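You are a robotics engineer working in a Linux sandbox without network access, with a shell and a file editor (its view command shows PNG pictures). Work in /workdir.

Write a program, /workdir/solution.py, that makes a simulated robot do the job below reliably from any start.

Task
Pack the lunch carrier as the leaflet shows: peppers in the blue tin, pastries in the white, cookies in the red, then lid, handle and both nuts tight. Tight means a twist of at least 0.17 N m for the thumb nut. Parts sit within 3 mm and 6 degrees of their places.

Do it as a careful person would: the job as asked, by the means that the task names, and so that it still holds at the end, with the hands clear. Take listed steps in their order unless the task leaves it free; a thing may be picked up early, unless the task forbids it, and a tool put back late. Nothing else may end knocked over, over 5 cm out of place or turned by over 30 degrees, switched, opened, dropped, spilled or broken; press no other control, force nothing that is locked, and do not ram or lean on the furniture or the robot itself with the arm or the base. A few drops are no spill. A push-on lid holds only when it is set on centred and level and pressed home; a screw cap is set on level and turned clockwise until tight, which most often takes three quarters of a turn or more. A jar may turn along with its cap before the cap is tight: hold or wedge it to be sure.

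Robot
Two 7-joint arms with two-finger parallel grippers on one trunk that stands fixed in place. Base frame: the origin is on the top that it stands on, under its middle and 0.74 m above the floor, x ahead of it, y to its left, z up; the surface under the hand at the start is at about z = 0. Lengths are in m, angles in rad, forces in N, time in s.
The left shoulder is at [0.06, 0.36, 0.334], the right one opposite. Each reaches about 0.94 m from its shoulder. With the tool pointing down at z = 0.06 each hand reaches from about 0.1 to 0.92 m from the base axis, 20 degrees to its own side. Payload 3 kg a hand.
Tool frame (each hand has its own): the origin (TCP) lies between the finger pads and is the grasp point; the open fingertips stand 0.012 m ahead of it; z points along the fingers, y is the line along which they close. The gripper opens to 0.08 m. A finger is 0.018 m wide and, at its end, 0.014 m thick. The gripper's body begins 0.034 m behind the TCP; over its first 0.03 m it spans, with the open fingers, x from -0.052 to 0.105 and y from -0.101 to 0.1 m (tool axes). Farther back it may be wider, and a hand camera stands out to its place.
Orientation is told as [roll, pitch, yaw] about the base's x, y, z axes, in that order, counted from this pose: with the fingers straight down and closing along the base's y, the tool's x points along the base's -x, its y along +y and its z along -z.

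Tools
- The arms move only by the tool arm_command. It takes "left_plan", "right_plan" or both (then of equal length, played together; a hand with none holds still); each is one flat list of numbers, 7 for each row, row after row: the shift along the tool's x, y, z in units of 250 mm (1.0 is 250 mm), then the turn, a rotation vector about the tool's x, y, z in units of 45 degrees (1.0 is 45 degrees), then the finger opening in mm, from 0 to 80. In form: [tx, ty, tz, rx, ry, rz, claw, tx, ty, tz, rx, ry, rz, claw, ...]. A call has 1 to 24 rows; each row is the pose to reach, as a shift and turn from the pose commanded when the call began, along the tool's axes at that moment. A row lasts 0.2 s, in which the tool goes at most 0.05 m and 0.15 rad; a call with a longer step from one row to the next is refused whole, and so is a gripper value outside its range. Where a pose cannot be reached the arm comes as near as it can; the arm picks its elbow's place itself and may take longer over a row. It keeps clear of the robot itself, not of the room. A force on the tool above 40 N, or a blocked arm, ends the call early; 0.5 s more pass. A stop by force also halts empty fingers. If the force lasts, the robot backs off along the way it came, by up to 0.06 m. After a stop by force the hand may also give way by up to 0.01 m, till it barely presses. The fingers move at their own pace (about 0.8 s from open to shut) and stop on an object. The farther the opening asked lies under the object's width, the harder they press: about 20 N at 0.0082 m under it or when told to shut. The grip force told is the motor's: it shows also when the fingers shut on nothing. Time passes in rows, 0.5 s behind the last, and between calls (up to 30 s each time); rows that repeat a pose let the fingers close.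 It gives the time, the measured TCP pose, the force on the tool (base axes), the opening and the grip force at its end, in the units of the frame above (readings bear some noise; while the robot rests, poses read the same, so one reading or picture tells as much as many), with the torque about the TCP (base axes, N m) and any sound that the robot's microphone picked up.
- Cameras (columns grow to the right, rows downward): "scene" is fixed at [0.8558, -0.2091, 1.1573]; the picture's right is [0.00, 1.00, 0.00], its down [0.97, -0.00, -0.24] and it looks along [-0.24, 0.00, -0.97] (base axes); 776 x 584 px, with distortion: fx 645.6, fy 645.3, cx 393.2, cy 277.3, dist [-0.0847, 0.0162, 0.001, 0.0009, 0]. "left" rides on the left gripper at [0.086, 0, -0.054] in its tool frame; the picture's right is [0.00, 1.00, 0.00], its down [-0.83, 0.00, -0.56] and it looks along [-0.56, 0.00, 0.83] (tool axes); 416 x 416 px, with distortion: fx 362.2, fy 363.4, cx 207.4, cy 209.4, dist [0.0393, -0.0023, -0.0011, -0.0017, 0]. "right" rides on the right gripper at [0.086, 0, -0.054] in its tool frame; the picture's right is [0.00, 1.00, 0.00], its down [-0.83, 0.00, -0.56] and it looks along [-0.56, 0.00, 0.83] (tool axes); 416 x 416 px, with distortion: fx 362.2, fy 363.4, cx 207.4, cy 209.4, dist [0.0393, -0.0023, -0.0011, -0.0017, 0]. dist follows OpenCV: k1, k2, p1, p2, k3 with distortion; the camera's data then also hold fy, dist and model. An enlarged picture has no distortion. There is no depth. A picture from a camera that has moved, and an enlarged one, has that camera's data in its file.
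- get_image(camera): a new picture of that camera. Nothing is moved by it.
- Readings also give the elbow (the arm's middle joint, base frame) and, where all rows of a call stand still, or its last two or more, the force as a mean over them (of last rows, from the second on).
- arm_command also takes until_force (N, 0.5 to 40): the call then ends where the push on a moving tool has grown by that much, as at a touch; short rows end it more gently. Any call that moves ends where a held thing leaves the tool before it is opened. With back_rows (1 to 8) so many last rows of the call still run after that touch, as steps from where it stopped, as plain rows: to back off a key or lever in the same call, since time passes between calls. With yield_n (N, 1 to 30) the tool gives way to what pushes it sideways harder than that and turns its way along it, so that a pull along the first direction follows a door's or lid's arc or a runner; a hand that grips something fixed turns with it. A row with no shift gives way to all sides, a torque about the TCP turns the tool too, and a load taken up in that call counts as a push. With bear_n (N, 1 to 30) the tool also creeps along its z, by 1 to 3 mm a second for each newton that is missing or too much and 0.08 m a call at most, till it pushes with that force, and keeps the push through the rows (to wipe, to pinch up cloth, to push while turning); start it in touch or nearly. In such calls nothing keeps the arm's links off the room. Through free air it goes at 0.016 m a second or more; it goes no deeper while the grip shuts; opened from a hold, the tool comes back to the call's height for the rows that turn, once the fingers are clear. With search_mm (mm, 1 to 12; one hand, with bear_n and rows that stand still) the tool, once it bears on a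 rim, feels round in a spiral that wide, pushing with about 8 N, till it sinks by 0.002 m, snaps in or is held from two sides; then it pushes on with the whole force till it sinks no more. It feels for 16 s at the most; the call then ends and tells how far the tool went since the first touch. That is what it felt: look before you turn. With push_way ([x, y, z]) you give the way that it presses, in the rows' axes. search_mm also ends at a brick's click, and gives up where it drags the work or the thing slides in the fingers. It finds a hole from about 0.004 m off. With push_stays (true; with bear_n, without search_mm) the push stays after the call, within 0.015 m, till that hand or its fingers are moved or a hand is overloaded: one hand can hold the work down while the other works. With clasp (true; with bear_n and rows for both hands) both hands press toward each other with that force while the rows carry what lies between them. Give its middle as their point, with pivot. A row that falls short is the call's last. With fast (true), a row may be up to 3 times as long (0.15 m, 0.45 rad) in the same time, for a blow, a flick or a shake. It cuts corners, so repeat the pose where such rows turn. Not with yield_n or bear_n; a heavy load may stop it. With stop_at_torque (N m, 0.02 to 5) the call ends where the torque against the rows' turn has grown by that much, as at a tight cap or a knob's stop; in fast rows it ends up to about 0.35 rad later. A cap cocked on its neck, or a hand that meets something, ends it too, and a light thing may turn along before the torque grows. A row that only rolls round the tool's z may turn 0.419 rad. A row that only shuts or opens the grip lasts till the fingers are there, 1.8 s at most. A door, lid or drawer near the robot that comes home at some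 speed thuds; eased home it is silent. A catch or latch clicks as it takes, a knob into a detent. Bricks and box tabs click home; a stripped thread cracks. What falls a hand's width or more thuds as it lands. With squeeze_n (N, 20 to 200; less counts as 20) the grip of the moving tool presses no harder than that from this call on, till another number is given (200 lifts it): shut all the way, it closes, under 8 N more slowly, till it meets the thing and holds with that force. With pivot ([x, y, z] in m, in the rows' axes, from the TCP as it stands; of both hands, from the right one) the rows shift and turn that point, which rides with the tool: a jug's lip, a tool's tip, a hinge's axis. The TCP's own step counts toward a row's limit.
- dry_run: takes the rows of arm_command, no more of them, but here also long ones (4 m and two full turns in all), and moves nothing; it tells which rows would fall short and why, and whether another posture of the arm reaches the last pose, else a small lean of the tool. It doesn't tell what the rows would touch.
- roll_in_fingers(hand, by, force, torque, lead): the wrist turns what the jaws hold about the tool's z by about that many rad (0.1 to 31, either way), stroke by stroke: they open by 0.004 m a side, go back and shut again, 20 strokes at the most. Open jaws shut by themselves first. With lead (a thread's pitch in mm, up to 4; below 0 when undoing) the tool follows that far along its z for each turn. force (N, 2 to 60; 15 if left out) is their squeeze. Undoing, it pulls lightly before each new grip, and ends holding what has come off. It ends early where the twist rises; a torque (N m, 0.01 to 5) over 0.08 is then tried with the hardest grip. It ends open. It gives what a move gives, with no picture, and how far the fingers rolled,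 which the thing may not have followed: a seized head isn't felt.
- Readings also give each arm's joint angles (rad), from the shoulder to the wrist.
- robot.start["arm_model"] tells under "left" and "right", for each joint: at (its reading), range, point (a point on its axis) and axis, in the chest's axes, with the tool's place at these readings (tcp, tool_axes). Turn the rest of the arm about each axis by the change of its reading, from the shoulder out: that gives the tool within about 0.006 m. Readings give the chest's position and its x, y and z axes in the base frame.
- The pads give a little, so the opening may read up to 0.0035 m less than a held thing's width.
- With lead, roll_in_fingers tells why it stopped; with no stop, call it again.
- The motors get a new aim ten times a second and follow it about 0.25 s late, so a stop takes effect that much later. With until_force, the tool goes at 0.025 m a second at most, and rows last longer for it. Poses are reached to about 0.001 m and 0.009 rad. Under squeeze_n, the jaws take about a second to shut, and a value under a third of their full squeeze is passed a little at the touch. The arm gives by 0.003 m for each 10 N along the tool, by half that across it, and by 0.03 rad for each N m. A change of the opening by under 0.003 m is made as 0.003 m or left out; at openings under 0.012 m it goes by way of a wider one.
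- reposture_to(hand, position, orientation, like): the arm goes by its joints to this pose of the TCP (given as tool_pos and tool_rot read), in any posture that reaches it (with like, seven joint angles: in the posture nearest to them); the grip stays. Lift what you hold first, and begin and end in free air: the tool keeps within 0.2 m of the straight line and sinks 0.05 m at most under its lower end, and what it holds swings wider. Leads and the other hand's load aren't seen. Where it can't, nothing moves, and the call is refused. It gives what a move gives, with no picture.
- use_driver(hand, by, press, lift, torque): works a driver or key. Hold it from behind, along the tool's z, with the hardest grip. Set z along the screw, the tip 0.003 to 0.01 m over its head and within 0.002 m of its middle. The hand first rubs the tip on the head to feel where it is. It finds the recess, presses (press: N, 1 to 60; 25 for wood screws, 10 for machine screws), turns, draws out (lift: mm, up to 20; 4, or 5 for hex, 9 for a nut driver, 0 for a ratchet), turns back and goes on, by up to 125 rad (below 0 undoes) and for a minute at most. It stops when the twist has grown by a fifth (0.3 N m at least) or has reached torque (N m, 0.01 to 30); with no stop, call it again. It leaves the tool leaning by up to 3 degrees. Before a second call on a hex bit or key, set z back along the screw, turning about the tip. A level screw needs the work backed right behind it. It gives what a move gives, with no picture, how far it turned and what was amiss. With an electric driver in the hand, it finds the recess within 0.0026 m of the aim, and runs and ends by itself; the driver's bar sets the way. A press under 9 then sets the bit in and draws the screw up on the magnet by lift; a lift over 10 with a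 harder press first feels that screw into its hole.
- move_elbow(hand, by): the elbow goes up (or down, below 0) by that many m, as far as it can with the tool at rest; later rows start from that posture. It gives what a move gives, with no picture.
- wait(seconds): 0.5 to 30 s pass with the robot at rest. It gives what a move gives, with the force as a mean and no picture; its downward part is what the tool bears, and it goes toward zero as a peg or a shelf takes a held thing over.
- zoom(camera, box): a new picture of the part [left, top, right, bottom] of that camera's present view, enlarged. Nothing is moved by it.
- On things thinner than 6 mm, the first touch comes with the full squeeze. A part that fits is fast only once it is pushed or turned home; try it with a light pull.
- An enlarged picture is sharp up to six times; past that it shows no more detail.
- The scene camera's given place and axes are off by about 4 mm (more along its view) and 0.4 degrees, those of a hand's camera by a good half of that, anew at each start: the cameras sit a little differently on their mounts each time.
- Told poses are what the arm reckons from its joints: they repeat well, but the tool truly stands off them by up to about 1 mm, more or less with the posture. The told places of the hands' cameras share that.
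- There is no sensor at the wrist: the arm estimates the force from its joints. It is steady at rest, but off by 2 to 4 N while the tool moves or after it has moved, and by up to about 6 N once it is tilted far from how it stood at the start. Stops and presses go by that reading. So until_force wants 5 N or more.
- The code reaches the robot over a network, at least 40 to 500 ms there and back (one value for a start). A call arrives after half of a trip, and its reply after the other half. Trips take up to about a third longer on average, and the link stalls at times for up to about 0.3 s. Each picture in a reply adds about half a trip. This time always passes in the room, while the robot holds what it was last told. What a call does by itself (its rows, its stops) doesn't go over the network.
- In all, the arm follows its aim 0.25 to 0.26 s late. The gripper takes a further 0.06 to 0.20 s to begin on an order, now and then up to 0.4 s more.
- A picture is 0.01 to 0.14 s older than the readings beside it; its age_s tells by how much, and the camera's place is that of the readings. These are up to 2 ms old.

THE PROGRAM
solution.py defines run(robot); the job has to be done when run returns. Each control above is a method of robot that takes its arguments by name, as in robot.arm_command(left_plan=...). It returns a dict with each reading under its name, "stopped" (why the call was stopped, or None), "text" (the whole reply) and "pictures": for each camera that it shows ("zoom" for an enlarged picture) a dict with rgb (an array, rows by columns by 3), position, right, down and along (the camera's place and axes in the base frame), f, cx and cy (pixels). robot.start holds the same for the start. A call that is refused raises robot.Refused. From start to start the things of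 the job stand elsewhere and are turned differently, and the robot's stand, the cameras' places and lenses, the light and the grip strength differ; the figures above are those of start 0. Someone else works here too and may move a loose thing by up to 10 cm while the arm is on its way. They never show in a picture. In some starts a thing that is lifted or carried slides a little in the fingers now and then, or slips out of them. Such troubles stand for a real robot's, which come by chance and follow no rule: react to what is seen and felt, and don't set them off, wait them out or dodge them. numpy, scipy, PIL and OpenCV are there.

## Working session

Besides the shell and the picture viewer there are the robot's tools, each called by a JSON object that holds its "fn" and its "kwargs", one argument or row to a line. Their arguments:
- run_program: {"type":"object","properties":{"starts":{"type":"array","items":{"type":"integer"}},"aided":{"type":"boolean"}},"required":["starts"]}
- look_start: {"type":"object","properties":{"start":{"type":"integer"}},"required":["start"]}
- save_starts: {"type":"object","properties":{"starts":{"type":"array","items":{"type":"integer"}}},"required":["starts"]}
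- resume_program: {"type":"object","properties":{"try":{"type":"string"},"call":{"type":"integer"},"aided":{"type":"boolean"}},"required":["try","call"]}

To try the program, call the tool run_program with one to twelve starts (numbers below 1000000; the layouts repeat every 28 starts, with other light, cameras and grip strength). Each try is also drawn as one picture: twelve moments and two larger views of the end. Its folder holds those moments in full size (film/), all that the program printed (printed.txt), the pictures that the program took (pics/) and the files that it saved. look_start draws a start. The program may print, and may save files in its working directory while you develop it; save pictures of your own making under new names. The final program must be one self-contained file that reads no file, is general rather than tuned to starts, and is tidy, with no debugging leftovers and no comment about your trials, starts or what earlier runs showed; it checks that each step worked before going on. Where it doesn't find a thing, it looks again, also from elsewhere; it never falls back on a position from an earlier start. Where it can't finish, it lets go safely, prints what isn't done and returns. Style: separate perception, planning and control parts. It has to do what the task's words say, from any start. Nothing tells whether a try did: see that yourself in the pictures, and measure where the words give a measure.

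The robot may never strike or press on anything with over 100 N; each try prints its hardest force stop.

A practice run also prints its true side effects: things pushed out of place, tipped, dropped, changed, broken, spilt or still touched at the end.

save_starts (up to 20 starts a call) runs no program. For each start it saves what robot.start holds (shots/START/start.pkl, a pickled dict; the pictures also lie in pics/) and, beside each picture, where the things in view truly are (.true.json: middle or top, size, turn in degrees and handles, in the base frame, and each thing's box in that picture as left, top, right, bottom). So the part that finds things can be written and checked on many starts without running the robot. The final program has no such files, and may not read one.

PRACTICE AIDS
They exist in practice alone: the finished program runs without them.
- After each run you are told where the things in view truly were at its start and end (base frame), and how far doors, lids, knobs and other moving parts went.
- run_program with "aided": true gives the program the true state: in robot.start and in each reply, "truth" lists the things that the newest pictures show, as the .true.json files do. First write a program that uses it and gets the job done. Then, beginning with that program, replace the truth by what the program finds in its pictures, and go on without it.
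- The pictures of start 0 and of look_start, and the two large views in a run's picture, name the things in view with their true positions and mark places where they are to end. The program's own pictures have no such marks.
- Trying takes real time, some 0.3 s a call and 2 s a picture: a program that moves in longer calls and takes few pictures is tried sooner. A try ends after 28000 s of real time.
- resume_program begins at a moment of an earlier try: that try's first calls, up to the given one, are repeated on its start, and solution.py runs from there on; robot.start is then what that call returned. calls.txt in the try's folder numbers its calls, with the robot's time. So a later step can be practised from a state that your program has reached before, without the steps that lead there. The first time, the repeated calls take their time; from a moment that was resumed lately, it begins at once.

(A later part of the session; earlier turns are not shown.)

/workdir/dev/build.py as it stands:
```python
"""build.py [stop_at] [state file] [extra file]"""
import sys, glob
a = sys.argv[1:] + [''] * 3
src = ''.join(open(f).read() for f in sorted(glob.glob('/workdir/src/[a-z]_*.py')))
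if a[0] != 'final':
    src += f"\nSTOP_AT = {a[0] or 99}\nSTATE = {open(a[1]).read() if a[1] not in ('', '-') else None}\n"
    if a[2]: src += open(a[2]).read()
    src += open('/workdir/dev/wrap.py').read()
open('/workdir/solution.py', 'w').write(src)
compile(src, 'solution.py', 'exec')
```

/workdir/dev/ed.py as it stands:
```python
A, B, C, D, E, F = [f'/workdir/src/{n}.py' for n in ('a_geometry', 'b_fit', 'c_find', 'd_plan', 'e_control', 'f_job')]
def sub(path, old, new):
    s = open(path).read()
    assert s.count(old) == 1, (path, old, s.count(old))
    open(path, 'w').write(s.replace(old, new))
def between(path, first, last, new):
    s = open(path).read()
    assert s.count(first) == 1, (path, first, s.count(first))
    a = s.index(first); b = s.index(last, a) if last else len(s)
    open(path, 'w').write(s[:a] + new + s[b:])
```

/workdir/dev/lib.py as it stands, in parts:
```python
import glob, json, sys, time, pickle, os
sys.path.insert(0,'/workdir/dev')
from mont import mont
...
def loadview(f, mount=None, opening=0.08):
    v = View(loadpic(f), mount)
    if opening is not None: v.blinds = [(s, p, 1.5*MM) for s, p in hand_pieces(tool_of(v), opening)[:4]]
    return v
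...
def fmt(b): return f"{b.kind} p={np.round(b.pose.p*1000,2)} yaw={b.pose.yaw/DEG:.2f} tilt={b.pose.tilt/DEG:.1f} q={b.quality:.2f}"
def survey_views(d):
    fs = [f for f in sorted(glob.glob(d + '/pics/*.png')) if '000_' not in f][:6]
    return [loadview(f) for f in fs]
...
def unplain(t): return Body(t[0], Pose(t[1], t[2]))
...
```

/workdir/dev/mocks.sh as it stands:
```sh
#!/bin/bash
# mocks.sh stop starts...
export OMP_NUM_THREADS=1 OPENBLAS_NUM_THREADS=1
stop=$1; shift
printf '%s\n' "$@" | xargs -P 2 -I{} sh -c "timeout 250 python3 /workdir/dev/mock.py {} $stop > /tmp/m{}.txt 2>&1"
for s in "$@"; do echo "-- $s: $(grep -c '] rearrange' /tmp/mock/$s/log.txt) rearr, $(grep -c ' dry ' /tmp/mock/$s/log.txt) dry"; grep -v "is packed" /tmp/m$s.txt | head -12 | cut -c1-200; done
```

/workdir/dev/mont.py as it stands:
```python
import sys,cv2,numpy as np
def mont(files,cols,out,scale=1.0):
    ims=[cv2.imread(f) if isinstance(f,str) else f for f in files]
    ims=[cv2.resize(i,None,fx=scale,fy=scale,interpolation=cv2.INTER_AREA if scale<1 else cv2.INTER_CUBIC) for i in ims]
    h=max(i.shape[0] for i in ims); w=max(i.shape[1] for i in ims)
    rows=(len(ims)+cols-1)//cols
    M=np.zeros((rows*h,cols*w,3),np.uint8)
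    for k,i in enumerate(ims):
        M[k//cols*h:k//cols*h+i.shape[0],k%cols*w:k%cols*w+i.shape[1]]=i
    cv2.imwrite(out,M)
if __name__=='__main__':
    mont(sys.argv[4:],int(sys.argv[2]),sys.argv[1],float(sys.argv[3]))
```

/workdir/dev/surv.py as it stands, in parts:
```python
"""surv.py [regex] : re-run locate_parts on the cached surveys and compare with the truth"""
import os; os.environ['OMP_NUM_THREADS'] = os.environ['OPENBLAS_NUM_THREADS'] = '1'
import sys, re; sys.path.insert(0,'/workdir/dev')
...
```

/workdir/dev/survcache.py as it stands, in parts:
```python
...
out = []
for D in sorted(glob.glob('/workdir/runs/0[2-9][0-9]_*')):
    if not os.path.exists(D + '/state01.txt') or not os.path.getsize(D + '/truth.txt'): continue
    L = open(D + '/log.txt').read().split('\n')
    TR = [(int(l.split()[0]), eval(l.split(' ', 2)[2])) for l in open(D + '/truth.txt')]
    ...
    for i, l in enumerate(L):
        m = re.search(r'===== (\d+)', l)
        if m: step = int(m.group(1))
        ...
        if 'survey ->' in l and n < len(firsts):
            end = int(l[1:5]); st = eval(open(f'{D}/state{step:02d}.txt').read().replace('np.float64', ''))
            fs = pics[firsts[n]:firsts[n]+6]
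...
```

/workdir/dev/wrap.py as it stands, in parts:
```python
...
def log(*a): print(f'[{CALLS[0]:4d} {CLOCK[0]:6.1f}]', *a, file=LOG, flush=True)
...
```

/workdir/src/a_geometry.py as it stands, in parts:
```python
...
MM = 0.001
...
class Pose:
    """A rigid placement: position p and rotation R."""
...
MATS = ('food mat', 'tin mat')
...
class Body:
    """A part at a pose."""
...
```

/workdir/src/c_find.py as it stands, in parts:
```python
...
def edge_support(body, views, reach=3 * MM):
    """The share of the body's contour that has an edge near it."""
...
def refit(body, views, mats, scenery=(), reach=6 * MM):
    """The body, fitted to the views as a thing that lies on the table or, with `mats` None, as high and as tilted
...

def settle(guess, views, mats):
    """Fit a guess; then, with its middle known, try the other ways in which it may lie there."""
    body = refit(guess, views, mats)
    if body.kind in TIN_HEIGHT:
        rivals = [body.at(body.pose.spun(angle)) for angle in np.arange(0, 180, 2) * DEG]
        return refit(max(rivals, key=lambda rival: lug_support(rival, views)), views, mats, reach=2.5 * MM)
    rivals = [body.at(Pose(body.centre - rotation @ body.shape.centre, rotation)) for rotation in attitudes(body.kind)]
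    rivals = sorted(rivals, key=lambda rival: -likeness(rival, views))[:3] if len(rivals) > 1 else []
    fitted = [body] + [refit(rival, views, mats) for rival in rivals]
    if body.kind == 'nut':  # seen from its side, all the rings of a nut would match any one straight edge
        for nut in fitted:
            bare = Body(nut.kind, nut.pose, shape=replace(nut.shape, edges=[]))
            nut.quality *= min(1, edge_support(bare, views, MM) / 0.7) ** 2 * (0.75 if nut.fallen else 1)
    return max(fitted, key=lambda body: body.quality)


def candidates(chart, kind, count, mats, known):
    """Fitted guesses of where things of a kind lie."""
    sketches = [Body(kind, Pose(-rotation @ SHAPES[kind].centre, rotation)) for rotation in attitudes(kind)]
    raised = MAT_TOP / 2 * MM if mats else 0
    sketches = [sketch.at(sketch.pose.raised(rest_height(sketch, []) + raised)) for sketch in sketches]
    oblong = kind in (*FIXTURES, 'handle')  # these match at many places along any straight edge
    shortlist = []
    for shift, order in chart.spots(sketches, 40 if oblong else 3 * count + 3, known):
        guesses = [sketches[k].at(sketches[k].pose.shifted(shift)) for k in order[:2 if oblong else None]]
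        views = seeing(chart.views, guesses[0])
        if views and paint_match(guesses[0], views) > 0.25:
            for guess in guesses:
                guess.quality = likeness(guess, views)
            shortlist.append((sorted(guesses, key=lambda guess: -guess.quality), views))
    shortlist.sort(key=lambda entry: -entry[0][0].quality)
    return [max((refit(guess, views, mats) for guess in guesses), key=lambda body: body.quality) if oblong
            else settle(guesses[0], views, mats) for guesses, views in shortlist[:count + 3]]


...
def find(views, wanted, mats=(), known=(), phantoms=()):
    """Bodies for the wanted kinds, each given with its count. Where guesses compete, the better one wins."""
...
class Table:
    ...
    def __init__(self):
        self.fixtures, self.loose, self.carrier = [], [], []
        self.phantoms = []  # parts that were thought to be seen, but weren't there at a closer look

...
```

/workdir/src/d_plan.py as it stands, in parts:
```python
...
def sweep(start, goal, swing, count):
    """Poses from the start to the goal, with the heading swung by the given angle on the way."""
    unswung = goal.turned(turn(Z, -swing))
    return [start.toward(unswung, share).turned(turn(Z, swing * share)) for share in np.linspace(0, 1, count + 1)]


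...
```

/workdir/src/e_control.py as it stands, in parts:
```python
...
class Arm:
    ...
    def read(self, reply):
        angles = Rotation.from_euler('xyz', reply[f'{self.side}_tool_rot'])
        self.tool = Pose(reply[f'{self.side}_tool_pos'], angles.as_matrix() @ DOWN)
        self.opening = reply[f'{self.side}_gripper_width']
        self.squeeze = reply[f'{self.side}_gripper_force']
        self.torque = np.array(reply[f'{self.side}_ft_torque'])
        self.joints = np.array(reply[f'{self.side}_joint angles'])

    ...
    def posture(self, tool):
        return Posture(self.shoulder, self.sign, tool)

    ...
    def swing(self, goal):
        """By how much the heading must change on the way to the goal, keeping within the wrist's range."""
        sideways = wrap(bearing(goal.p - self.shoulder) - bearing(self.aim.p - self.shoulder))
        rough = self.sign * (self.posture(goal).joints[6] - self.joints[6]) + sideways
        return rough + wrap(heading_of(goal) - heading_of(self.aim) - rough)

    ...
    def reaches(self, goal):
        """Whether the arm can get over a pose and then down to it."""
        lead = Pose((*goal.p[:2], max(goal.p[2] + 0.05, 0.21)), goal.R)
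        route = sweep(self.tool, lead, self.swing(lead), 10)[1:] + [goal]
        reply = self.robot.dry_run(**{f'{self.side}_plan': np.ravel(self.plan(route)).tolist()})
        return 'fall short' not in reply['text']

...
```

```bash
cd /workdir && cat > dev/insp.py <<'EOF'
"""insp.py [regex] : re-run the find of every logged inspect"""
import os; os.environ['OMP_NUM_THREADS'] = os.environ['OPENBLAS_NUM_THREADS'] = '1'
import sys, re; sys.path.insert(0,'/workdir/dev')
from lib import *
cv2.setNumThreads(1)
jobs = []
for D in sorted(glob.glob('/workdir/runs/0[2-9][0-9]_*')):
    if not os.path.exists(D + '/state01.txt') or not os.path.getsize(D + '/truth.txt') or D < '/workdir/runs/025': continue
    calls = [(int(l.split()[0]), l.split()[1]) for l in open(D + '/truth.txt')]
    pics = [f for f in sorted(glob.glob(D + '/pics/*.png'), key=lambda f: int(os.path.basename(f).split('_')[0])) if 'scene' not in f and '000_' not in f]
    wide = [f for f in pics if 'zoom' not in f]
    if len(pics) != len(calls): print('count', D, len(pics), len(calls))
    step = 1
    for l in open(D + '/log.txt'):
        m = re.search(r'===== (\d+)', l)
        if m: step = int(m.group(1))
        m = re.match(r'\[ *(\d+) .*\] inspect -> (.*) p=\[(.*?)\] yaw=(\S+) tilt=(\S+) q=(\S+)', l)
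        if m:
            ks = [k for k, c in enumerate(calls) if c[0] <= int(m.group(1))][-2:]
            jobs.append((D, step, m.groups(), [pics[k] for k in ks]))
def one(job):
    D, step, g, fs = job
    st = eval(open(f'{D}/state{step:02d}.txt').read().replace('np.float64', ''))
    V = [loadview(f, Pose(*st['arms']['left' if 'left' in f else 'right'][:2])) for f in fs]
    p = np.array(g[2].split(), float) * MM
    bodies = [unplain(t) for k in ('fixtures', 'loose', 'carrier') for t in st['table'][k]]
    mats = [b for b in bodies if b.kind in MATS]
    same = sorted([b for b in bodies if b.kind == g[1]], key=lambda b: np.linalg.norm(b.pose.p - p))[:1]
    others = [b for b in bodies if b not in mats and b not in same]
    f = find(V, {g[1]: 1}, mats, others)
    return f"{os.path.basename(D)}@{g[0]} was {g[1]} {g[2]} y{g[3]} t{g[4]} q{g[5]} now {fmt(f[0]) if f else None}"
from multiprocessing import Pool
with Pool(2) as p:
    for r in p.imap(one, [j for j in jobs if re.search((sys.argv + ['.'])[1], j[0] + ' ' + j[2][1])]): print(r, flush=True)
EOF
timeout 560 python3 dev/insp.py 'nut|cookie|tin|handle|02[78].*pepper' 2>&1 | cut -c1-190
```

```text
025_start11@340 was red tin  321.71 -306.13    1.24 y82.8 t0.3 q0.73 now red tin p=[ 321.71 -306.14    1.24] yaw=82.77 tilt=0.3 q=0.75
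025_start11@388 was red tin  321.85 -305.92    1.23 y82.4 t0.3 q0.73 now red tin p=[ 321.85 -305.92    1.23] yaw=82.41 tilt=0.3 q=0.74
025_start11@490 was cookie 559.46 273.35   4.12 y0.6 t17.9 q0.83 now cookie p=[559.46 273.35   4.12] yaw=0.58 tilt=17.9 q=0.86
025_start11@580 was nut 634.96 131.3    8.   y-0.0 t0.0 q0.62 now nut p=[634.96 131.31   8.  ] yaw=-0.00 tilt=0.0 q=0.69
025_start13@207 was red tin  319.38 -392.75    5.01 y155.0 t5.2 q0.68 now red tin p=[ 319.4  -392.74    5.02] yaw=155.04 tilt=5.2 q=0.69
025_start13@230 was red tin  319.19 -392.56    4.83 y155.0 t5.0 q0.68 now red tin p=[ 319.17 -392.57    4.83] yaw=154.96 tilt=4.9 q=0.69
025_start13@255 was red tin  319.3  -392.71    4.99 y155.1 t5.2 q0.68 now red tin p=[ 319.3  -392.71    4.99] yaw=155.15 tilt=5.3 q=0.69
025_start13@333 was cookie 488.16 271.04   4.68 y-0.2 t20.2 q0.85 now cookie p=[488.16 271.04   4.68] yaw=-0.24 tilt=20.2 q=0.88
025_start22@288 was cookie 545.41 286.41   1.86 y0.7 t9.3 q0.83 now cookie p=[545.41 286.41   1.86] yaw=0.74 tilt=9.3 q=0.85
027_start13@106 was pepper 524.92 177.33   8.   y0.0 t0.0 q0.61 now pepper p=[524.92 177.33   8.  ] yaw=0.00 tilt=0.0 q=0.72
027_start13@184 was red tin  320.19 -392.12    5.11 y155.3 t5.4 q0.68 now red tin p=[ 320.19 -392.12    5.1 ] yaw=155.29 tilt=5.4 q=0.71
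027_start13@261 was cookie 488.08 271.17   4.4  y-0.4 t19.9 q0.86 now cookie p=[488.08 271.17   4.4 ] yaw=-0.44 tilt=19.9 q=0.85
027_start13@351 was nut 595.19 270.87   5.   y-4.8 t26.9 q0.73 now nut p=[595.19 270.87   5.  ] yaw=-4.78 tilt=26.9 q=0.79
027_start17@181 was red tin  351.25 -366.11    5.72 y145.8 t6.6 q0.72 now red tin p=[ 351.24 -366.1     5.72] yaw=145.76 tilt=6.6 q=0.75
027_start17@264 was cookie 570.41 270.19   5.76 y1.4 t21.4 q0.81 now cookie p=[570.41 270.19   5.76] yaw=1.42 tilt=21.4 q=0.84
027_start17@384 was nut 624.24 287.69  -0.   y0.0 t0.0 q0.83 now nut p=[624.24 287.7   -0.  ] yaw=0.00 tilt=0.0 q=0.52
027_start22@109 was pepper 614.92 205.39  24.52 y-167.5 t82.4 q0.66 now pepper p=[593.98 201.84   8.  ] yaw=0.00 tilt=0.0 q=0.76
027_start22@113 was pepper 594.27 202.03   8.   y0.0 t0.0 q0.66 now pepper p=[594.27 202.03   8.  ] yaw=0.00 tilt=0.0 q=0.72
027_start22@267 was cookie 545.46 286.28   1.84 y1.6 t9.3 q0.83 now cookie p=[545.46 286.28   1.84] yaw=1.63 tilt=9.3 q=0.87
027_start22@313 was handle 369.02 109.41  10.06 y-84.3 t93.0 q0.61 now handle p=[369.02 109.41  10.06] yaw=-84.35 tilt=93.0 q=0.58
027_start22@329 was handle 463.27  69.63  18.27 y-112.8 t93.3 q0.79 now handle p=[463.27  69.63  18.27] yaw=-112.82 tilt=93.3 q=0.57
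027_start22@379 was nut 643.45 161.56   8.   y0.0 t0.0 q0.81 now nut p=[643.45 161.56   8.  ] yaw=0.00 tilt=0.0 q=0.78
027_start27@55 was pepper 631.93  39.07   8.   y-0.0 t0.0 q0.65 now pepper p=[631.93  39.07   8.  ] yaw=-0.00 tilt=0.0 q=0.78
027_start27@115 was pepper 604.75 -84.92  17.34 y-95.6 t85.2 q0.66 now pepper p=[604.75 -84.92  17.35] yaw=-95.60 tilt=85.2 q=0.80
027_start27@212 was red tin  310.07 -408.92    4.86 y170.5 t5.2 q0.75 now red tin p=[ 310.07 -408.92    4.86] yaw=170.45 tilt=5.2 q=0.79
027_start27@291 was cookie 437.51 278.91   3.93 y-0.9 t14.8 q0.83 now cookie p=[437.51 278.91   3.93] yaw=-0.94 tilt=14.8 q=0.82
028_start16@128 was pepper 681.73  39.97  16.98 y-1.9 t84.3 q0.47 now pepper p=[681.73  39.97  16.99] yaw=-1.89 tilt=84.4 q=0.50
028_start16@227 was red tin  313.12 -380.28    4.76 y100.3 t4.8 q0.76 now red tin p=[ 313.11 -380.28    4.76] yaw=100.32 tilt=4.8 q=0.79
028_start18@103 was pepper 680.67  -6.88  17.43 y0.5 t85.8 q0.45 now pepper p=[680.67  -6.87  17.43] yaw=0.46 tilt=85.9 q=0.74
028_start2@43 was blue tin  534.92 -379.22    8.   y155.0 t0.0 q0.70 now blue tin p=[ 534.91 -379.22    8.  ] yaw=155.02 tilt=0.0 q=0.74
028_start2@103 was pepper 651.44 287.44  17.3  y86.8 t86.0 q0.76 now pepper p=[651.48 287.38  17.32] yaw=88.77 tilt=86.1 q=0.79
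028_start2@195 was pepper 655.66 -78.77  16.61 y-86.5 t84.9 q0.75 now pepper p=[655.67 -78.76  16.63] yaw=-86.56 tilt=84.9 q=0.77
028_start2@214 was pepper 642.42  12.65  24.79 y-56.7 t85.0 q0.68 now pepper p=[642.43  12.65  24.78] yaw=-56.67 tilt=85.0 q=0.82
028_start6@268 was cookie 474.7  278.85   1.5  y-0.5 t13.2 q0.82 now cookie p=[474.7  278.85   1.5 ] yaw=-0.47 tilt=13.2 q=0.64
```

```bash
cd /workdir && python3 - <<'EOF'
import sys; sys.path.insert(0,'dev')
from ed import *
between(C, "    fitted = [body] + [refit(rival", "def candidates", '''    return max(map(partial(doubted, views=views), [body] + [refit(rival, views, mats) for rival in rivals]),
               key=lambda body: body.quality)


''')
sub(C, '''def settle(guess, views, mats):''', '''def doubted(body, views):
    """A nut seldom lies on its side, and all its rings then match any one straight edge. Its outline has to bear it out."""
    if body.kind == 'nut' and body.fallen:
        bare = Body(body.kind, body.pose, shape=replace(body.shape, edges=[]))
        body.quality *= 0.75 * min(1, edge_support(bare, views, MM) / 0.7) ** 2
    return body


def settle(guess, views, mats):''')
sub(C, '''    return max(map(partial(doubted, views=views), [body] + [refit(rival, views, mats) for rival in rivals]),
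               key=lambda body: body.quality)
''', '''    fitted = [body] + [refit(rival, views, mats) for rival in rivals]
    return max((doubted(body, views) for body in fitted), key=lambda body: body.quality)
''')
EOF
timeout 200 python3 dev/insp.py 'nut' 2>&1 | cut -c1-190; timeout 380 python3 dev/surv.py '022_start10|024_start(3|5|11|6)@|025_start11@(382|449)|027_start13@(24|384|399)|027_start2[27]@2|025_start13@418' | cut -c1-200
```

```text
025_start11@580 was nut 634.96 131.3    8.   y-0.0 t0.0 q0.62 now nut p=[634.96 131.3    8.  ] yaw=-0.00 tilt=0.0 q=0.73
027_start13@351 was nut 595.19 270.87   5.   y-4.8 t26.9 q0.73 now nut p=[595.19 270.87   5.  ] yaw=-4.78 tilt=26.9 q=0.79
027_start17@384 was nut 624.24 287.69  -0.   y0.0 t0.0 q0.83 now nut p=[624.24 287.69  -0.  ] yaw=0.00 tilt=0.0 q=0.70
027_start22@379 was nut 643.45 161.56   8.   y0.0 t0.0 q0.81 now nut p=[643.45 161.56   8.  ] yaw=0.00 tilt=0.0 q=0.78
022_start10@22 True cpu 24 
024_start11@24 True cpu 28 
024_start3@25 True cpu 19 
024_start5@24 True cpu 24 pepper err 1.5 yaw 0.0 tilt 79/86 q0.41
024_start6@25 True cpu 25 
025_start11@382 True cpu 14 
025_start11@449 True cpu 13 
025_start13@418 True cpu 11 nut 0.60,0.27 t14 q0.71
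027_start13@24 True cpu 30 nut 0.59,0.27 t20 q0.74
027_start13@384 True cpu 2 nut 0.44,-0.79 t113 q0.57
027_start13@399 False cpu 3 
027_start22@25 True cpu 25 
027_start27@24 True cpu 20 
```

```bash
cd /workdir && timeout 570 bash dev/mocks.sh 99 18 2 16 5 2>&1 | cut -c1-200
```

```text
-- 18: 1 rearr, 0 dry
[493 637] end
start 18 cpu 37 {'elbow': 15.0, 'hinge': 0.657, 'link': 0.039, 'hand': 1.0, 'repost': 0.0}
-- 2: 3 rearr, 0 dry
[540 699] end
start 2 cpu 63 {'elbow': 7.0, 'hinge': 0.48, 'link': 0.051, 'hand': 1.0, 'repost': 1.0}
-- 16: 2 rearr, 0 dry
[510 655] end
start 16 cpu 56 {'elbow': 14.0, 'hinge': 0.486, 'link': 0.023, 'hand': 1.0, 'repost': 0.0}
-- 5: 3 rearr, 13 dry
[556 703] end
start 5 cpu 71 {'elbow': 23.0, 'hinge': 0.645, 'link': 0.039, 'hand': 1.0, 'repost': 0.0}
```

```bash
cd /workdir && grep -E ' dry |choose ->|=====|rearrange|MISHAP' /tmp/mock/5/log.txt | cut -c1-210 | head -60
```

```text
[  24   30.3] ===== 1 packing a blue tin
[  26   30.3] choose -> right pick [ 566.5  -408.89   59.  ] h-93 lean 0 release [ 589.62 -186.17   55.3 ] h84 lean 0 gripcost 0.0 cpu 0.5
[  45   61.0] ===== 2 packing a pepper
[  48   63.1] choose -> left pick [661.86  60.35  41.  ] h-75 lean 13 release [ 517.66 -160.69   43.3 ] h-51 lean 13 gripcost 0 cpu 1.1
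[  63   85.3] ===== 3 packing a pepper
[  65   85.3] choose -> left pick [624.   134.01  41.  ] h30 lean 13 release [ 550.53 -200.73   43.3 ] h-51 lean 13 gripcost 2 cpu 1.0
[  80  108.7] ===== 4 packing a pepper
[  86  118.0] choose -> none cpu 1.3
[  86  118.0] rearrange pepper
[  86  118.0] choose -> none cpu 1.9
[  89  120.1] choose -> left pick [ 677.61 -106.74   23.56] h-82 lean 17 release [660.46  35.45  31.09] h-52 lean 10 gripcost 1.875 cpu 3.5
[ 103  136.5] choose -> none cpu 1.7
[ 103  136.5] rearrange pepper
[ 106  141.2] choose -> right pick [659.39  36.83  27.46] h128 lean 38 release [644.87 146.66  32.09] h158 lean 48 gripcost 0.0 cpu 10.3
[ 121  161.5] choose -> left pick [647.25 152.38  41.  ] h67 lean 13 release [ 514.07 -197.14   43.3 ] h39 lean 13 gripcost 0 cpu 0.9
[ 136  184.3] ===== 5 packing a pepper
[ 140  190.7] choose -> none cpu 1.2
[ 140  190.7] rearrange pepper
[ 142  190.7] choose -> left pick [585.37 311.04  19.39] h88 lean 50 release [644.94  55.76  32.09] h-92 lean 32 gripcost 0.0 cpu 8.1
[ 160  214.1] choose -> left pick [638.92  54.28  41.  ] h-166 lean 13 release [ 554.11 -164.27   43.3 ] h-141 lean 13 gripcost 0 cpu 1.1
[ 175  236.3] ===== 6 packing a white tin
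[ 178  238.2] choose -> right pick [ 695.75 -590.26   47.  ] h91 lean 0 release [ 589.62 -186.18   93.2 ] h84 lean 0 gripcost 0.0 cpu 0.8
[ 197  264.0] ===== 7 packing a pastry
[ 200  266.1] choose -> left pick [552.95 -21.07  29.  ] h-105 lean 6 release [ 536.12 -160.11   81.2 ] h-96 lean 6 gripcost 0 cpu 1.2
[ 215  285.1] ===== 8 packing a pastry
[ 219  290.2] choose -> right pick [541.58  86.01  29.  ] h150 lean 6 release [ 532.06 -201.31   81.2 ] h84 lean 6 gripcost 0 cpu 1.5
[ 234  311.5] ===== 9 packing a red tin
[ 236  311.5] choose -> right pick [ 412.53 -312.09   40.  ] h5 lean 16 release [ 478.56 -175.25  124.2 ] h84 lean 16 gripcost 5.333333333333333 cpu 0.6
[ 255  335.3] ===== 10 packing a cookie
[ 259  338.4] choose -> left pick [479.19 -25.36  24.5 ] h-75 lean 6 release [ 517.53 -160.53  114.7 ] h-51 lean 6 gripcost 0 cpu 1.2
[ 274  355.2] ===== 11 packing a cookie
[ 276  355.2] choose -> left pick [462.78  40.23  24.5 ] h-45 lean 6 release [ 550.65 -200.89  114.7 ] h129 lean 6 gripcost 0 cpu 1.1
[ 293  378.6] ===== 12 packing a cookie
[ 296  380.9] choose -> left pick [422.94 181.79  24.5 ] h-0 lean 6 release [ 513.91 -197.27  114.7 ] h39 lean 6 gripcost 0 cpu 0.9
[ 312  402.7] ===== 13 packing a cookie
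[ 314  402.7] choose -> left pick [411.98 262.19  24.5 ] h-29 lean 6 release [ 554.27 -164.15  114.7 ] h-141 lean 6 gripcost 0 cpu 0.8
[ 329  422.4] ===== 14 packing a lid
[ 332  424.3] choose -> right pick [ 486.08 -614.64   36.5 ] h30 lean 0 release [ 534.09 -180.71  150.5 ] h84 lean 0 gripcost 0.0 cpu 0.5
[ 351  446.8] ===== 15 packing a handle
[ 356  451.1] choose -> left pick [407.18  60.42  44.2 ] h-90 lean 0 release [ 534.09 -180.71  184.2 ] h-96 lean 0 gripcost 0.0 cpu 0.5
[ 374  468.6] ===== 16 packing a nut
[ 377  470.9] choose -> left pick [510.73 288.87  15.5 ] h-90 lean 0 release [ 527.23 -250.38  173.5 ] h-96 lean 0 gripcost 0.0 cpu 0.4
[ 396  490.8] ===== 17 packing a nut
[ 401  497.0]    dry ['left_plan'] fall short row 5 [ 0.75  1.29 -0.42  0.45  0.06  2.41 -0.41] [0.6  0.01 0.2 ]
[ 402  497.0]    dry ['left_plan'] fall short row 5 [ 0.78  1.25 -0.49  0.52  0.1   2.33 -0.46] [0.6  0.02 0.21]
[ 403  497.0]    dry ['left_plan'] fall short row 5 [ 0.75  1.29 -0.47  0.42  0.13  2.36 -0.43] [0.6  0.02 0.21]
[ 404  497.0]    dry ['left_plan'] fall short row 5 [ 0.77  1.21 -0.44  0.55  0.12  2.28 -0.39] [0.6  0.02 0.21]
[ 405  497.0]    dry ['left_plan'] fall short row 5 [ 0.73  1.28 -0.44  0.41  0.15  2.32 -0.36] [0.6  0.02 0.21]
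[ 406  497.0]    dry ['left_plan'] fall short row 5 [ 0.76  1.22 -0.47  0.52  0.19  2.25 -0.35] [0.6  0.02 0.21]
[ 407  497.0]    dry ['left_plan'] fall short row 5 [ 0.75  1.21 -0.46  0.52  0.21  2.22 -0.33] [0.6  0.02 0.21]
[ 408  497.0]    dry ['left_plan'] fall short row 6 [ 0.55  1.26 -0.01  0.39  0.2   2.34  0.24] [ 0.59 -0.01  0.21]
[ 409  497.0]    dry ['left_plan'] fall short row 6 [ 0.56  1.19 -0.04  0.5   0.22  2.26  0.25] [ 0.59 -0.01  0.21]
[ 410  497.0]    dry ['left_plan'] fall short row 5 [ 0.75  1.28 -0.42  0.45  0.06  2.42 -0.41] [0.6  0.02 0.21]
[ 411  497.0]    dry ['left_plan'] fall short row 6 [ 0.58  1.24 -0.15  0.39  0.32  2.27  0.25] [ 0.59 -0.01  0.21]
[ 413  497.0] choose -> left pick [650.45 217.52  24.73] h168 lean 37 release [ 541.73 -104.09  175.32] h84 lean 64 gripcost 1.75 cpu 1.6
[ 416  498.7]    dry ['left_plan'] fall short row 6 [ 0.56  1.31 -0.13  0.38  0.36  2.31  0.31] [ 0.57 -0.01  0.18]
[ 418  498.7] choose -> left pick [646.45 218.38  23.3 ] h168 lean 6 release [ 542.51 -108.49  172.32] h59 lean 84 gripcost 0.75 cpu 1.5
[ 440  524.7] ===== 18 running the second nut down
[ 441  524.7]    dry ['left_plan'] fall short row 3 [0.48 1.3  0.6  0.36 0.03 2.22 0.84] [ 0.54 -0.11  0.24]
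[ 444  528.4] choose -> right pick [ 540.95 -111.05  173.5 ] h84 lean 0 release [ 540.95 -111.05  167.3 ] h84 lean 0 gripcost 0.0 cpu 0.5
```

```bash
cd /workdir && python3 - <<'EOF'
import sys; sys.path.insert(0,'dev')
from ed import *
sub(E, '''        route = sweep(self.tool, lead, self.swing(lead), 10)[1:] + [goal]
''', '''        route = [self.posture(pose).eased for pose in sweep(self.tool, lead, self.swing(lead), 10)[1:-1]] + [lead, goal]
''')
EOF
timeout 500 bash dev/mocks.sh 99 1 3 2>&1 | cut -c1-200; python3 dev/build.py 99; rm -rf /tmp/src029; cp -r src /tmp/src029
```

```text
-- 1: 6 rearr, 0 dry
[113] LINK right 5 [ 0.96  1.05 -0.9   1.93 -0.2   0.83 -1.06] [ 0.63 -0.43  0.06]
[561 703] end
start 1 cpu 116 {'elbow': 21.0, 'hinge': 0.681, 'link': 0.005, 'hand': 1.0, 'repost': 0.0}
-- 3: 1 rearr, 0 dry
[497 644] end
start 3 cpu 48 {'elbow': 15.0, 'hinge': 0.597, 'link': 0.025, 'hand': 1.0, 'repost': 0.0}
```

```bash
cd /workdir && grep -E ' dry |choose ->|=====|rearrange|MISHAP|LINK' /tmp/mock/1/log.txt | cut -c1-210 | head -44; python3 - <<'EOF'
import sys; sys.path.insert(0,'/workdir/dev')
from lib import *
d = pickle.load(open('/workdir/v/det1.pkl','rb'))
print(type(d))
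for t in (d if isinstance(d, list) else sum(d.values(), [])): print(fmt(unplain(t)))
EOF
```

```text
[  24   31.1] ===== 1 packing a blue tin
[  26   31.1] choose -> right pick [ 597.74 -484.48   58.99] h1 lean 0 release [ 560.07 -181.33   55.3 ] h87 lean 0 gripcost 0.0 cpu 0.5
[  44   58.7] ===== 2 packing a pepper
[  47   60.8] choose -> left pick [616.64 104.35  41.  ] h-75 lean 13 release [ 487.03 -159.12   43.3 ] h-48 lean 13 gripcost 0 cpu 1.0
[  62   83.0] ===== 3 packing a pepper
[  64   83.0] choose -> left pick [558.22 198.14  41.  ] h-120 lean 13 release [ 521.67 -197.64   43.3 ] h132 lean 13 gripcost 0 cpu 0.9
[  79  106.6] ===== 4 packing a pepper
[  85  116.1] choose -> none cpu 1.3
[  85  116.1] rearrange pepper
[  87  116.1] choose -> right pick [ 633.98 -109.86   22.95] h83 lean 11 release [ 639.49 -318.78   35.09] h53 lean 68 gripcost 0.75 cpu 3.1
[  89  119.2] choose -> none cpu 1.4
[  89  119.2] rearrange pepper
[  89  119.2] choose -> none cpu 3.5
[  91  119.2] choose -> right pick [ 634.05 -109.31   23.09] h83 lean 30 release [ 621.84 -341.95   31.09] h53 lean 30 gripcost 2.875 cpu 13.9
[ 105  134.8] choose -> none cpu 1.7
[ 105  134.8] rearrange pepper
[ 107  134.8] choose -> right pick [ 622.9  -340.55   27.46] h53 lean 30 release [ 631.   -425.61   32.09] h83 lean 56 gripcost 0.0 cpu 8.7
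[ 122  152.6] choose -> right pick [ 635.93 -421.85   41.  ] h37 lean 13 release [ 485.09 -195.7    43.3 ] h42 lean 13 gripcost 0 cpu 0.7
[ 137  174.3] ===== 5 packing a pepper
[ 141  179.3] choose -> none cpu 1.4
[ 141  179.3] rearrange pepper
[ 141  179.3] choose -> none cpu 3.9
[ 147  186.2] choose -> left pick [705.51  39.75  22.74] h-179 lean 1 release [662.88 -50.45  31.09] h151 lean 2 gripcost 0.875 cpu 3.7
[ 163  208.5] choose -> none cpu 1.3
[ 163  208.5] rearrange pepper
[ 166  211.2] choose -> right pick [661.35 -49.6   27.46] h151 lean 38 release [640.56  53.2   32.09] h151 lean 48 gripcost 0.0 cpu 8.1
[ 183  231.6] choose -> left pick [634.59  51.52  41.  ] h-164 lean 13 release [ 523.61 -161.06   43.3 ] h-138 lean 13 gripcost 0 cpu 0.9
[ 198  256.0] ===== 6 packing a white tin
[ 201  257.9] choose -> right pick [ 633.39 -624.97   47.  ] h78 lean 0 release [ 560.07 -181.33   93.2 ] h87 lean 0 gripcost 0.0 cpu 0.7
[ 219  283.2] ===== 7 packing a pastry
[ 222  285.3] choose -> left pick [551.31 -22.76  29.  ] h-105 lean 6 release [ 505.44 -157.71   81.2 ] h-93 lean 6 gripcost 0 cpu 1.1
[ 237  304.2] ===== 8 packing a pastry
[ 237  304.2] choose -> none cpu 0.9
[ 237  304.2] rearrange pastry
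[ 239  304.2] choose -> left pick [644.04 209.74  29.  ] h-45 lean 0 release [638.78 188.42  29.  ] h-60 lean 0 gripcost 0.0 cpu 18.6
[ 252  318.5] choose -> right pick [632.72 184.92  29.  ] h-150 lean 6 release [ 503.26 -199.05   81.2 ] h87 lean 6 gripcost 0 cpu 0.8
[ 267  341.6] ===== 9 packing a red tin
[ 269  341.6] choose -> right pick [ 407.83 -436.28   40.  ] h35 lean 16 release [ 560.07 -181.33  124.2 ] h87 lean 16 gripcost 5.333333333333333 cpu 0.4
[ 288  365.0] ===== 10 packing a cookie
[ 293  369.5] choose -> left pick [481.97  53.27  24.5 ] h-30 lean 6 release [ 486.89 -158.97  114.7 ] h-48 lean 6 gripcost 0 cpu 1.4
[ 308  386.5] ===== 11 packing a cookie
[ 310  386.5] choose -> left pick [533.28  60.77  24.5 ] h45 lean 6 release [ 521.81 -197.79  114.7 ] h-48 lean 6 gripcost 2 cpu 1.1
[ 325  405.0] ===== 12 packing a cookie
[ 328  407.3] choose -> left pick [491.85 209.7   24.5 ] h-0 lean 6 release [ 484.94 -195.84  114.7 ] h42 lean 6 gripcost 0 cpu 1.5
<class 'dict'>
food mat p=[519.08  98.93  -0.01] yaw=-0.10 tilt=0.0 q=0.00
tin mat p=[ 506.45 -470.17   -0.01] yaw=-3.55 tilt=0.0 q=0.00
leaflet p=[335.31  75.4    0.  ] yaw=3.11 tilt=0.0 q=0.00
lid p=[ 425.39 -557.94    8.  ] yaw=-0.00 tilt=0.0 q=0.00
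cookie p=[485.85 209.7    8.  ] yaw=-0.00 tilt=0.0 q=0.00
nut p=[450.9  283.29  -0.  ] yaw=0.00 tilt=0.0 q=0.00
pastry p=[553.12 -16.     8.  ] yaw=0.00 tilt=0.0 q=0.00
cookie p=[392.27 257.82   8.  ] yaw=-0.00 tilt=0.0 q=0.00
cookie p=[476.77  56.27   8.  ] yaw=-0.00 tilt=0.0 q=0.00
cookie p=[537.53  65.01   8.  ] yaw=-0.00 tilt=0.0 q=0.00
nut p=[562.38 132.06   8.  ] yaw=0.00 tilt=0.0 q=0.00
red tin p=[ 376.   -390.46    8.  ] yaw=34.79 tilt=0.0 q=0.00
pastry p=[644.04 209.74   8.  ] yaw=0.00 tilt=0.0 q=0.00
white tin p=[ 578.79 -613.43    8.  ] yaw=78.07 tilt=0.0 q=0.00
blue tin p=[ 596.4  -428.7     7.99] yaw=1.37 tilt=0.0 q=0.00
pepper p=[561.32 203.51   8.  ] yaw=-0.00 tilt=0.0 q=0.00
handle p=[406.72  58.32   8.  ] yaw=89.88 tilt=0.0 q=0.00
pepper p=[637.29 -84.07  14.78] yaw=-97.59 tilt=78.9 q=0.00
pepper p=[615.04 110.33   8.  ] yaw=-0.00 tilt=0.0 q=0.00
pepper p=[679.78  39.44  17.18] yaw=0.69 tilt=85.5 q=0.00
frame p=[ 504.35 -178.38    0.  ] yaw=86.97 tilt=0.0 q=0.00
```

{"fn": "run_program", "kwargs": {
  "starts": [30,46,29,33],
  "aided": true
}}

```text
start 30: the program ran to its end; ended at 1283 s after 486 calls; force stops 0; side effects: none; picture: runs/029_start30/film.png
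truly, at the start (base frame, m): carrier frame middle [0.506, -0.17, 0.082], turned -153.0 degrees; blue food tin middle [0.576, -0.423, 0.036], turned -24.0 degrees; white food tin middle [0.658, -0.619, 0.03], turned 88.0 degrees; red food tin middle [0.341, -0.441, 0.023], turned 43.0 degrees; stuffed pepper middle [0.656, -0.1, 0.019], turned -179.0 degrees; stuffed pepper middle [0.657, 0.025, 0.029], turned -33.0 degrees; stuffed pepper middle [0.631, 0.21, 0.029], turned 49.0 degrees; stuffed pepper middle [0.653, 0.309, 0.019], turned -11.0 degrees; coiled pastry middle [0.542, -0.02, 0.019], turned 173.0 degrees; coiled pastry middle [0.555, 0.075, 0.019], turned 90.0 degrees; syrup cookie middle [0.478, -0.02, 0.019], turned 90.0 degrees; syrup cookie middle [0.478, 0.058, 0.019], turned 90.0 degrees; syrup cookie middle [0.412, 0.18, 0.019], turned 144.0 degrees; syrup cookie middle [0.401, 0.259, 0.019], turned -30.0 degrees; carrier lid middle [0.39, -0.616, 0.021], turned 82.0 degrees; carrier handle middle [0.408, 0.06, 0.03], turned 90.0 degrees
truly, at the end (base frame, m): carrier frame middle [0.506, -0.17, 0.082], turned -153.0 degrees; blue food tin middle [0.505, -0.17, 0.032], turned 27.0 degrees; white food tin middle [0.658, -0.619, 0.03], turned 88.0 degrees; red food tin middle [0.341, -0.441, 0.023], turned 43.0 degrees; stuffed pepper middle [0.475, -0.16, 0.031], turned -90.0 degrees; stuffed pepper middle [0.515, -0.139, 0.031], turned -21.0 degrees; stuffed pepper middle [0.495, -0.2, 0.031], turned 16.0 degrees; stuffed pepper middle [0.654, 0.309, 0.019], turned -9.0 degrees; coiled pastry middle [0.542, -0.02, 0.019], turned 173.0 degrees; coiled pastry middle [0.555, 0.075, 0.019], turned 90.0 degrees; syrup cookie middle [0.478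, 0.058, 0.019], turned 90.0 degrees; syrup cookie middle [0.412, 0.18, 0.019], turned 144.0 degrees; syrup cookie middle [0.401, 0.259, 0.019], turned -30.0 degrees; carrier lid middle [0.39, -0.616, 0.021], turned 82.0 degrees; carrier handle middle [0.408, 0.06, 0.03], turned 90.0 degrees; thumb nut middle [0.517, 0.272, 0.011], turned -148.0 degrees
While packing a pepper: the pepper is not in the fingers.
While packing a pepper: no pepper could be taken up.
While packing a pepper: no pepper could be taken up.
While packing a pepper: no pepper could be taken up.
While packing a pepper: no pepper could be taken up.
Not done: packing a pepper, packing a white tin, packing a pastry, packing a pastry, packing a red tin, packing a cookie, packing a cookie, packing a cookie, packing a cookie, packing a lid, packing a handle, packing a nut, packing a nut, running the second nut down, tightening the first nut, tightening the second nut.
[486 1283] end

start 46: the program ran to its end; ended at 1168 s after 653 calls; force stops 0; side effects: none; picture: runs/029_start46/film.png
truly, at the start (base frame, m): carrier frame middle [0.433, -0.183, 0.082], turned 177.0 degrees; blue food tin middle [0.599, -0.328, 0.036], turned -174.0 degrees; white food tin middle [0.635, -0.518, 0.03], turned -130.0 degrees; red food tin middle [0.429, -0.383, 0.026], turned 94.0 degrees; stuffed pepper middle [0.703, -0.007, 0.019], turned -65.0 degrees; stuffed pepper middle [0.665, 0.219, 0.029], turned -41.0 degrees; stuffed pepper middle [0.614, 0.138, 0.029], turned 13.0 degrees; stuffed pepper middle [0.489, 0.139, 0.029], turned -136.0 degrees; coiled pastry middle [0.554, -0.044, 0.019], turned 54.0 degrees; coiled pastry middle [0.555, 0.075, 0.019], turned 90.0 degrees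; syrup cookie middle [0.478, -0.02, 0.019], turned 90.0 degrees; syrup cookie middle [0.456, 0.038, 0.019], turned 90.0 degrees; syrup cookie middle [0.53, 0.281, 0.015], turned -132.0 degrees; syrup cookie middle [0.606, 0.289, 0.011], turned 58.0 degrees; carrier lid middle [0.396, -0.63, 0.021], turned 129.0 degrees; carrier handle middle [0.408, 0.06, 0.03], turned 90.0 degrees
truly, at the end (base frame, m): carrier frame middle [0.434, -0.181, 0.082], turned 175.0 degrees; blue food tin middle [0.434, -0.181, 0.032], turned 176.0 degrees; white food tin middle [0.434, -0.18, 0.076], turned -5.0 degrees; red food tin middle [0.435, -0.181, 0.11], turned -5.0 degrees; carrier lid middle [0.435, -0.181, 0.135], turned 124.0 degrees; carrier handle middle [0.434, -0.182, 0.17], turned -5.0 degrees; thumb nut middle [0.364, -0.176, 0.158], turned -95.0 degrees; thumb nut middle [0.504, -0.187, 0.158], turned 78.0 degrees; tin board middle [0.511, -0.47, 0.004], turned 94.0 degrees; teal t-shirt middle [0.184, -0.661, 0.031], its own corners (two of the hem, then the upper outer ends) [[0.15, -0.633, 0.002], [0.208, -0.644, 0.001], [0.27, -0.629, 0.001], [0.136, -0.698, 0.001]], the middle of its top edge [0.241, -0.676, 0.022], 20% lying open
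While packing a pepper: the pepper is not in the fingers.
While packing a red tin: the red tin does not go on.
While packing a red tin: the red tin does not go on.
The carrier is packed.
[653 1168] end

start 29: the program ran to its end; ended at 670 s after 309 calls; force stops 0; side effects: none; picture: runs/029_start29/film.png
truly, at the start (base frame, m): carrier frame middle [0.508, -0.178, 0.082], turned 87.0 degrees; blue food tin middle [0.6, -0.429, 0.036], turned -179.0 degrees; white food tin middle [0.583, -0.614, 0.03], turned -102.0 degrees; red food tin middle [0.379, -0.391, 0.026], turned 35.0 degrees; stuffed pepper middle [0.636, -0.102, 0.019], turned 22.0 degrees; stuffed pepper middle [0.703, 0.042, 0.02], turned 99.0 degrees; stuffed pepper middle [0.617, 0.112, 0.029], turned -90.0 degrees; stuffed pepper middle [0.563, 0.206, 0.029], turned 166.0 degrees; coiled pastry middle [0.555, -0.015, 0.019], turned 90.0 degrees; coiled pastry middle [0.645, 0.212, 0.019], turned -166.0 degrees; syrup cookie middle [0.539, 0.067, 0.019], turned 148.0 degrees; syrup cookie middle [0.478, 0.058, 0.019], turned 90.0 degrees; syrup cookie middle [0.393, 0.26, 0.019], turned 19.0 degrees; syrup cookie middle [0.487, 0.212, 0.019], turned 94.0 degrees; carrier lid middle [0.429, -0.558, 0.021], turned 86.0 degrees; carrier handle middle [0.408, 0.06, 0.03], turned 90.0 degrees
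truly, at the end (base frame, m): carrier frame middle [0.508, -0.178, 0.082], turned 87.0 degrees; blue food tin middle [0.509, -0.179, 0.032], turned -93.0 degrees; white food tin middle [0.583, -0.614, 0.03], turned -102.0 degrees; red food tin middle [0.379, -0.391, 0.026], turned 35.0 degrees; stuffed pepper middle [0.484, -0.2, 0.031], turned 77.0 degrees; stuffed pepper middle [0.644, 0.051, 0.029], turned 116.0 degrees; stuffed pepper middle [0.486, -0.155, 0.031], turned -63.0 degrees; stuffed pepper middle [0.532, -0.203, 0.031], turned 58.0 degrees; coiled pastry middle [0.555, -0.015, 0.019], turned 90.0 degrees; coiled pastry middle [0.645, 0.212, 0.019], turned -166.0 degrees; syrup cookie middle [0.539, 0.067, 0.019], turned 148.0 degrees; syrup cookie middle [0.478, 0.058, 0.019], turned 90.0 degrees; syrup cookie middle [0.393, 0.26, 0.019], turned 19.0 degrees; syrup cookie middle [0.487, 0.212, 0.019], turned 94.0 degrees; carrier lid middle [0.429, -0.558, 0.021], turned 86.0 degrees; carrier handle middle [0.408, 0.06, 0.03], turned 90.0 degrees
While packing a pepper: the pepper is not in the fingers.
While packing a pepper: the pepper met something on its way into the blue tin.
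While packing a pepper: the pepper met something on its way into the blue tin.
While packing a pepper: the pepper met something on its way into the blue tin.
While packing a pepper: the pepper met something on its way into the blue tin.
Not done: packing a pepper, packing a white tin, packing a pastry, packing a pastry, packing a red tin, packing a cookie, packing a cookie, packing a cookie, packing a cookie, packing a lid, packing a handle, packing a nut, packing a nut, running the second nut down, tightening the first nut, tightening the second nut.
[309 670] end

start 33: the program ran to its end; ended at 652 s after 229 calls; force stops 0; side effects: none; picture: runs/029_start33/film.png
truly, at the start (base frame, m): carrier frame middle [0.533, -0.181, 0.082], turned -96.0 degrees; blue food tin middle [0.622, -0.413, 0.036], turned 86.0 degrees; white food tin middle [0.639, -0.591, 0.03], turned 90.0 degrees; red food tin middle [0.417, -0.368, 0.026], turned 5.0 degrees; stuffed pepper middle [0.676, -0.103, 0.019], turned 7.0 degrees; stuffed pepper middle [0.661, 0.065, 0.029], turned 137.0 degrees; stuffed pepper middle [0.63, 0.136, 0.029], turned 90.0 degrees; stuffed pepper middle [0.585, 0.307, 0.019], turned 152.0 degrees; coiled pastry middle [0.555, -0.015, 0.019], turned 90.0 degrees; coiled pastry middle [0.548, 0.082, 0.019], turned 95.0 degrees; syrup cookie middle [0.478, -0.02, 0.019], turned 90.0 degrees; syrup cookie middle [0.459, 0.044, 0.019], turned -13.0 degrees; syrup cookie middle [0.418, 0.181, 0.019], turned 100.0 degrees; syrup cookie middle [0.408, 0.264, 0.019], turned -15.0 degrees; carrier lid middle [0.486, -0.615, 0.021], turned -88.0 degrees; carrier handle middle [0.408, 0.06, 0.03], turned 90.0 degrees
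truly, at the end (base frame, m): carrier frame middle [0.536, -0.178, 0.082], turned -100.0 degrees; blue food tin middle [0.537, -0.178, 0.032], turned 80.0 degrees; white food tin middle [0.639, -0.591, 0.03], turned 90.0 degrees; red food tin middle [0.417, -0.368, 0.026], turned 5.0 degrees; stuffed pepper middle [0.645, 0.077, 0.027], turned 6.0 degrees; stuffed pepper middle [0.517, -0.152, 0.031], turned 81.0 degrees; stuffed pepper middle [0.554, -0.203, 0.031], turned 5.0 degrees; stuffed pepper middle [0.585, 0.307, 0.019], turned 152.0 degrees; coiled pastry middle [0.555, -0.015, 0.019], turned 90.0 degrees; coiled pastry middle [0.548, 0.082, 0.019], turned 95.0 degrees; syrup cookie middle [0.478, -0.02, 0.019], turned 90.0 degrees; syrup cookie middle [0.459, 0.044, 0.019], turned -13.0 degrees; syrup cookie middle [0.418, 0.181, 0.019], turned 100.0 degrees; syrup cookie middle [0.408, 0.264, 0.019], turned -15.0 degrees; carrier lid middle [0.486, -0.615, 0.021], turned -88.0 degrees; carrier handle middle [0.408, 0.06, 0.03], turned 90.0 degrees
While packing a pepper: the fingers met something on their way down to the pepper.
While packing a pepper: the fingers met something on their way down to the pepper.
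While packing a pepper: the fingers met something on their way down to the pepper.
While packing a pepper: the fingers met something on their way down to the pepper.
While packing a pepper: a move was stopped: stopped in row 13 (left hand): the arm was blocked (forearm on something outside); the commanded pose is now the measured one.
Not done: packing a pepper, packing a pepper, packing a white tin, packing a pastry, packing a pastry, packing a red tin, packing a cookie, packing a cookie, packing a cookie, packing a cookie, packing a lid, packing a handle, packing a nut, packing a nut, running the second nut down, tightening the first nut, tightening the second nut.
[229 652] end
```

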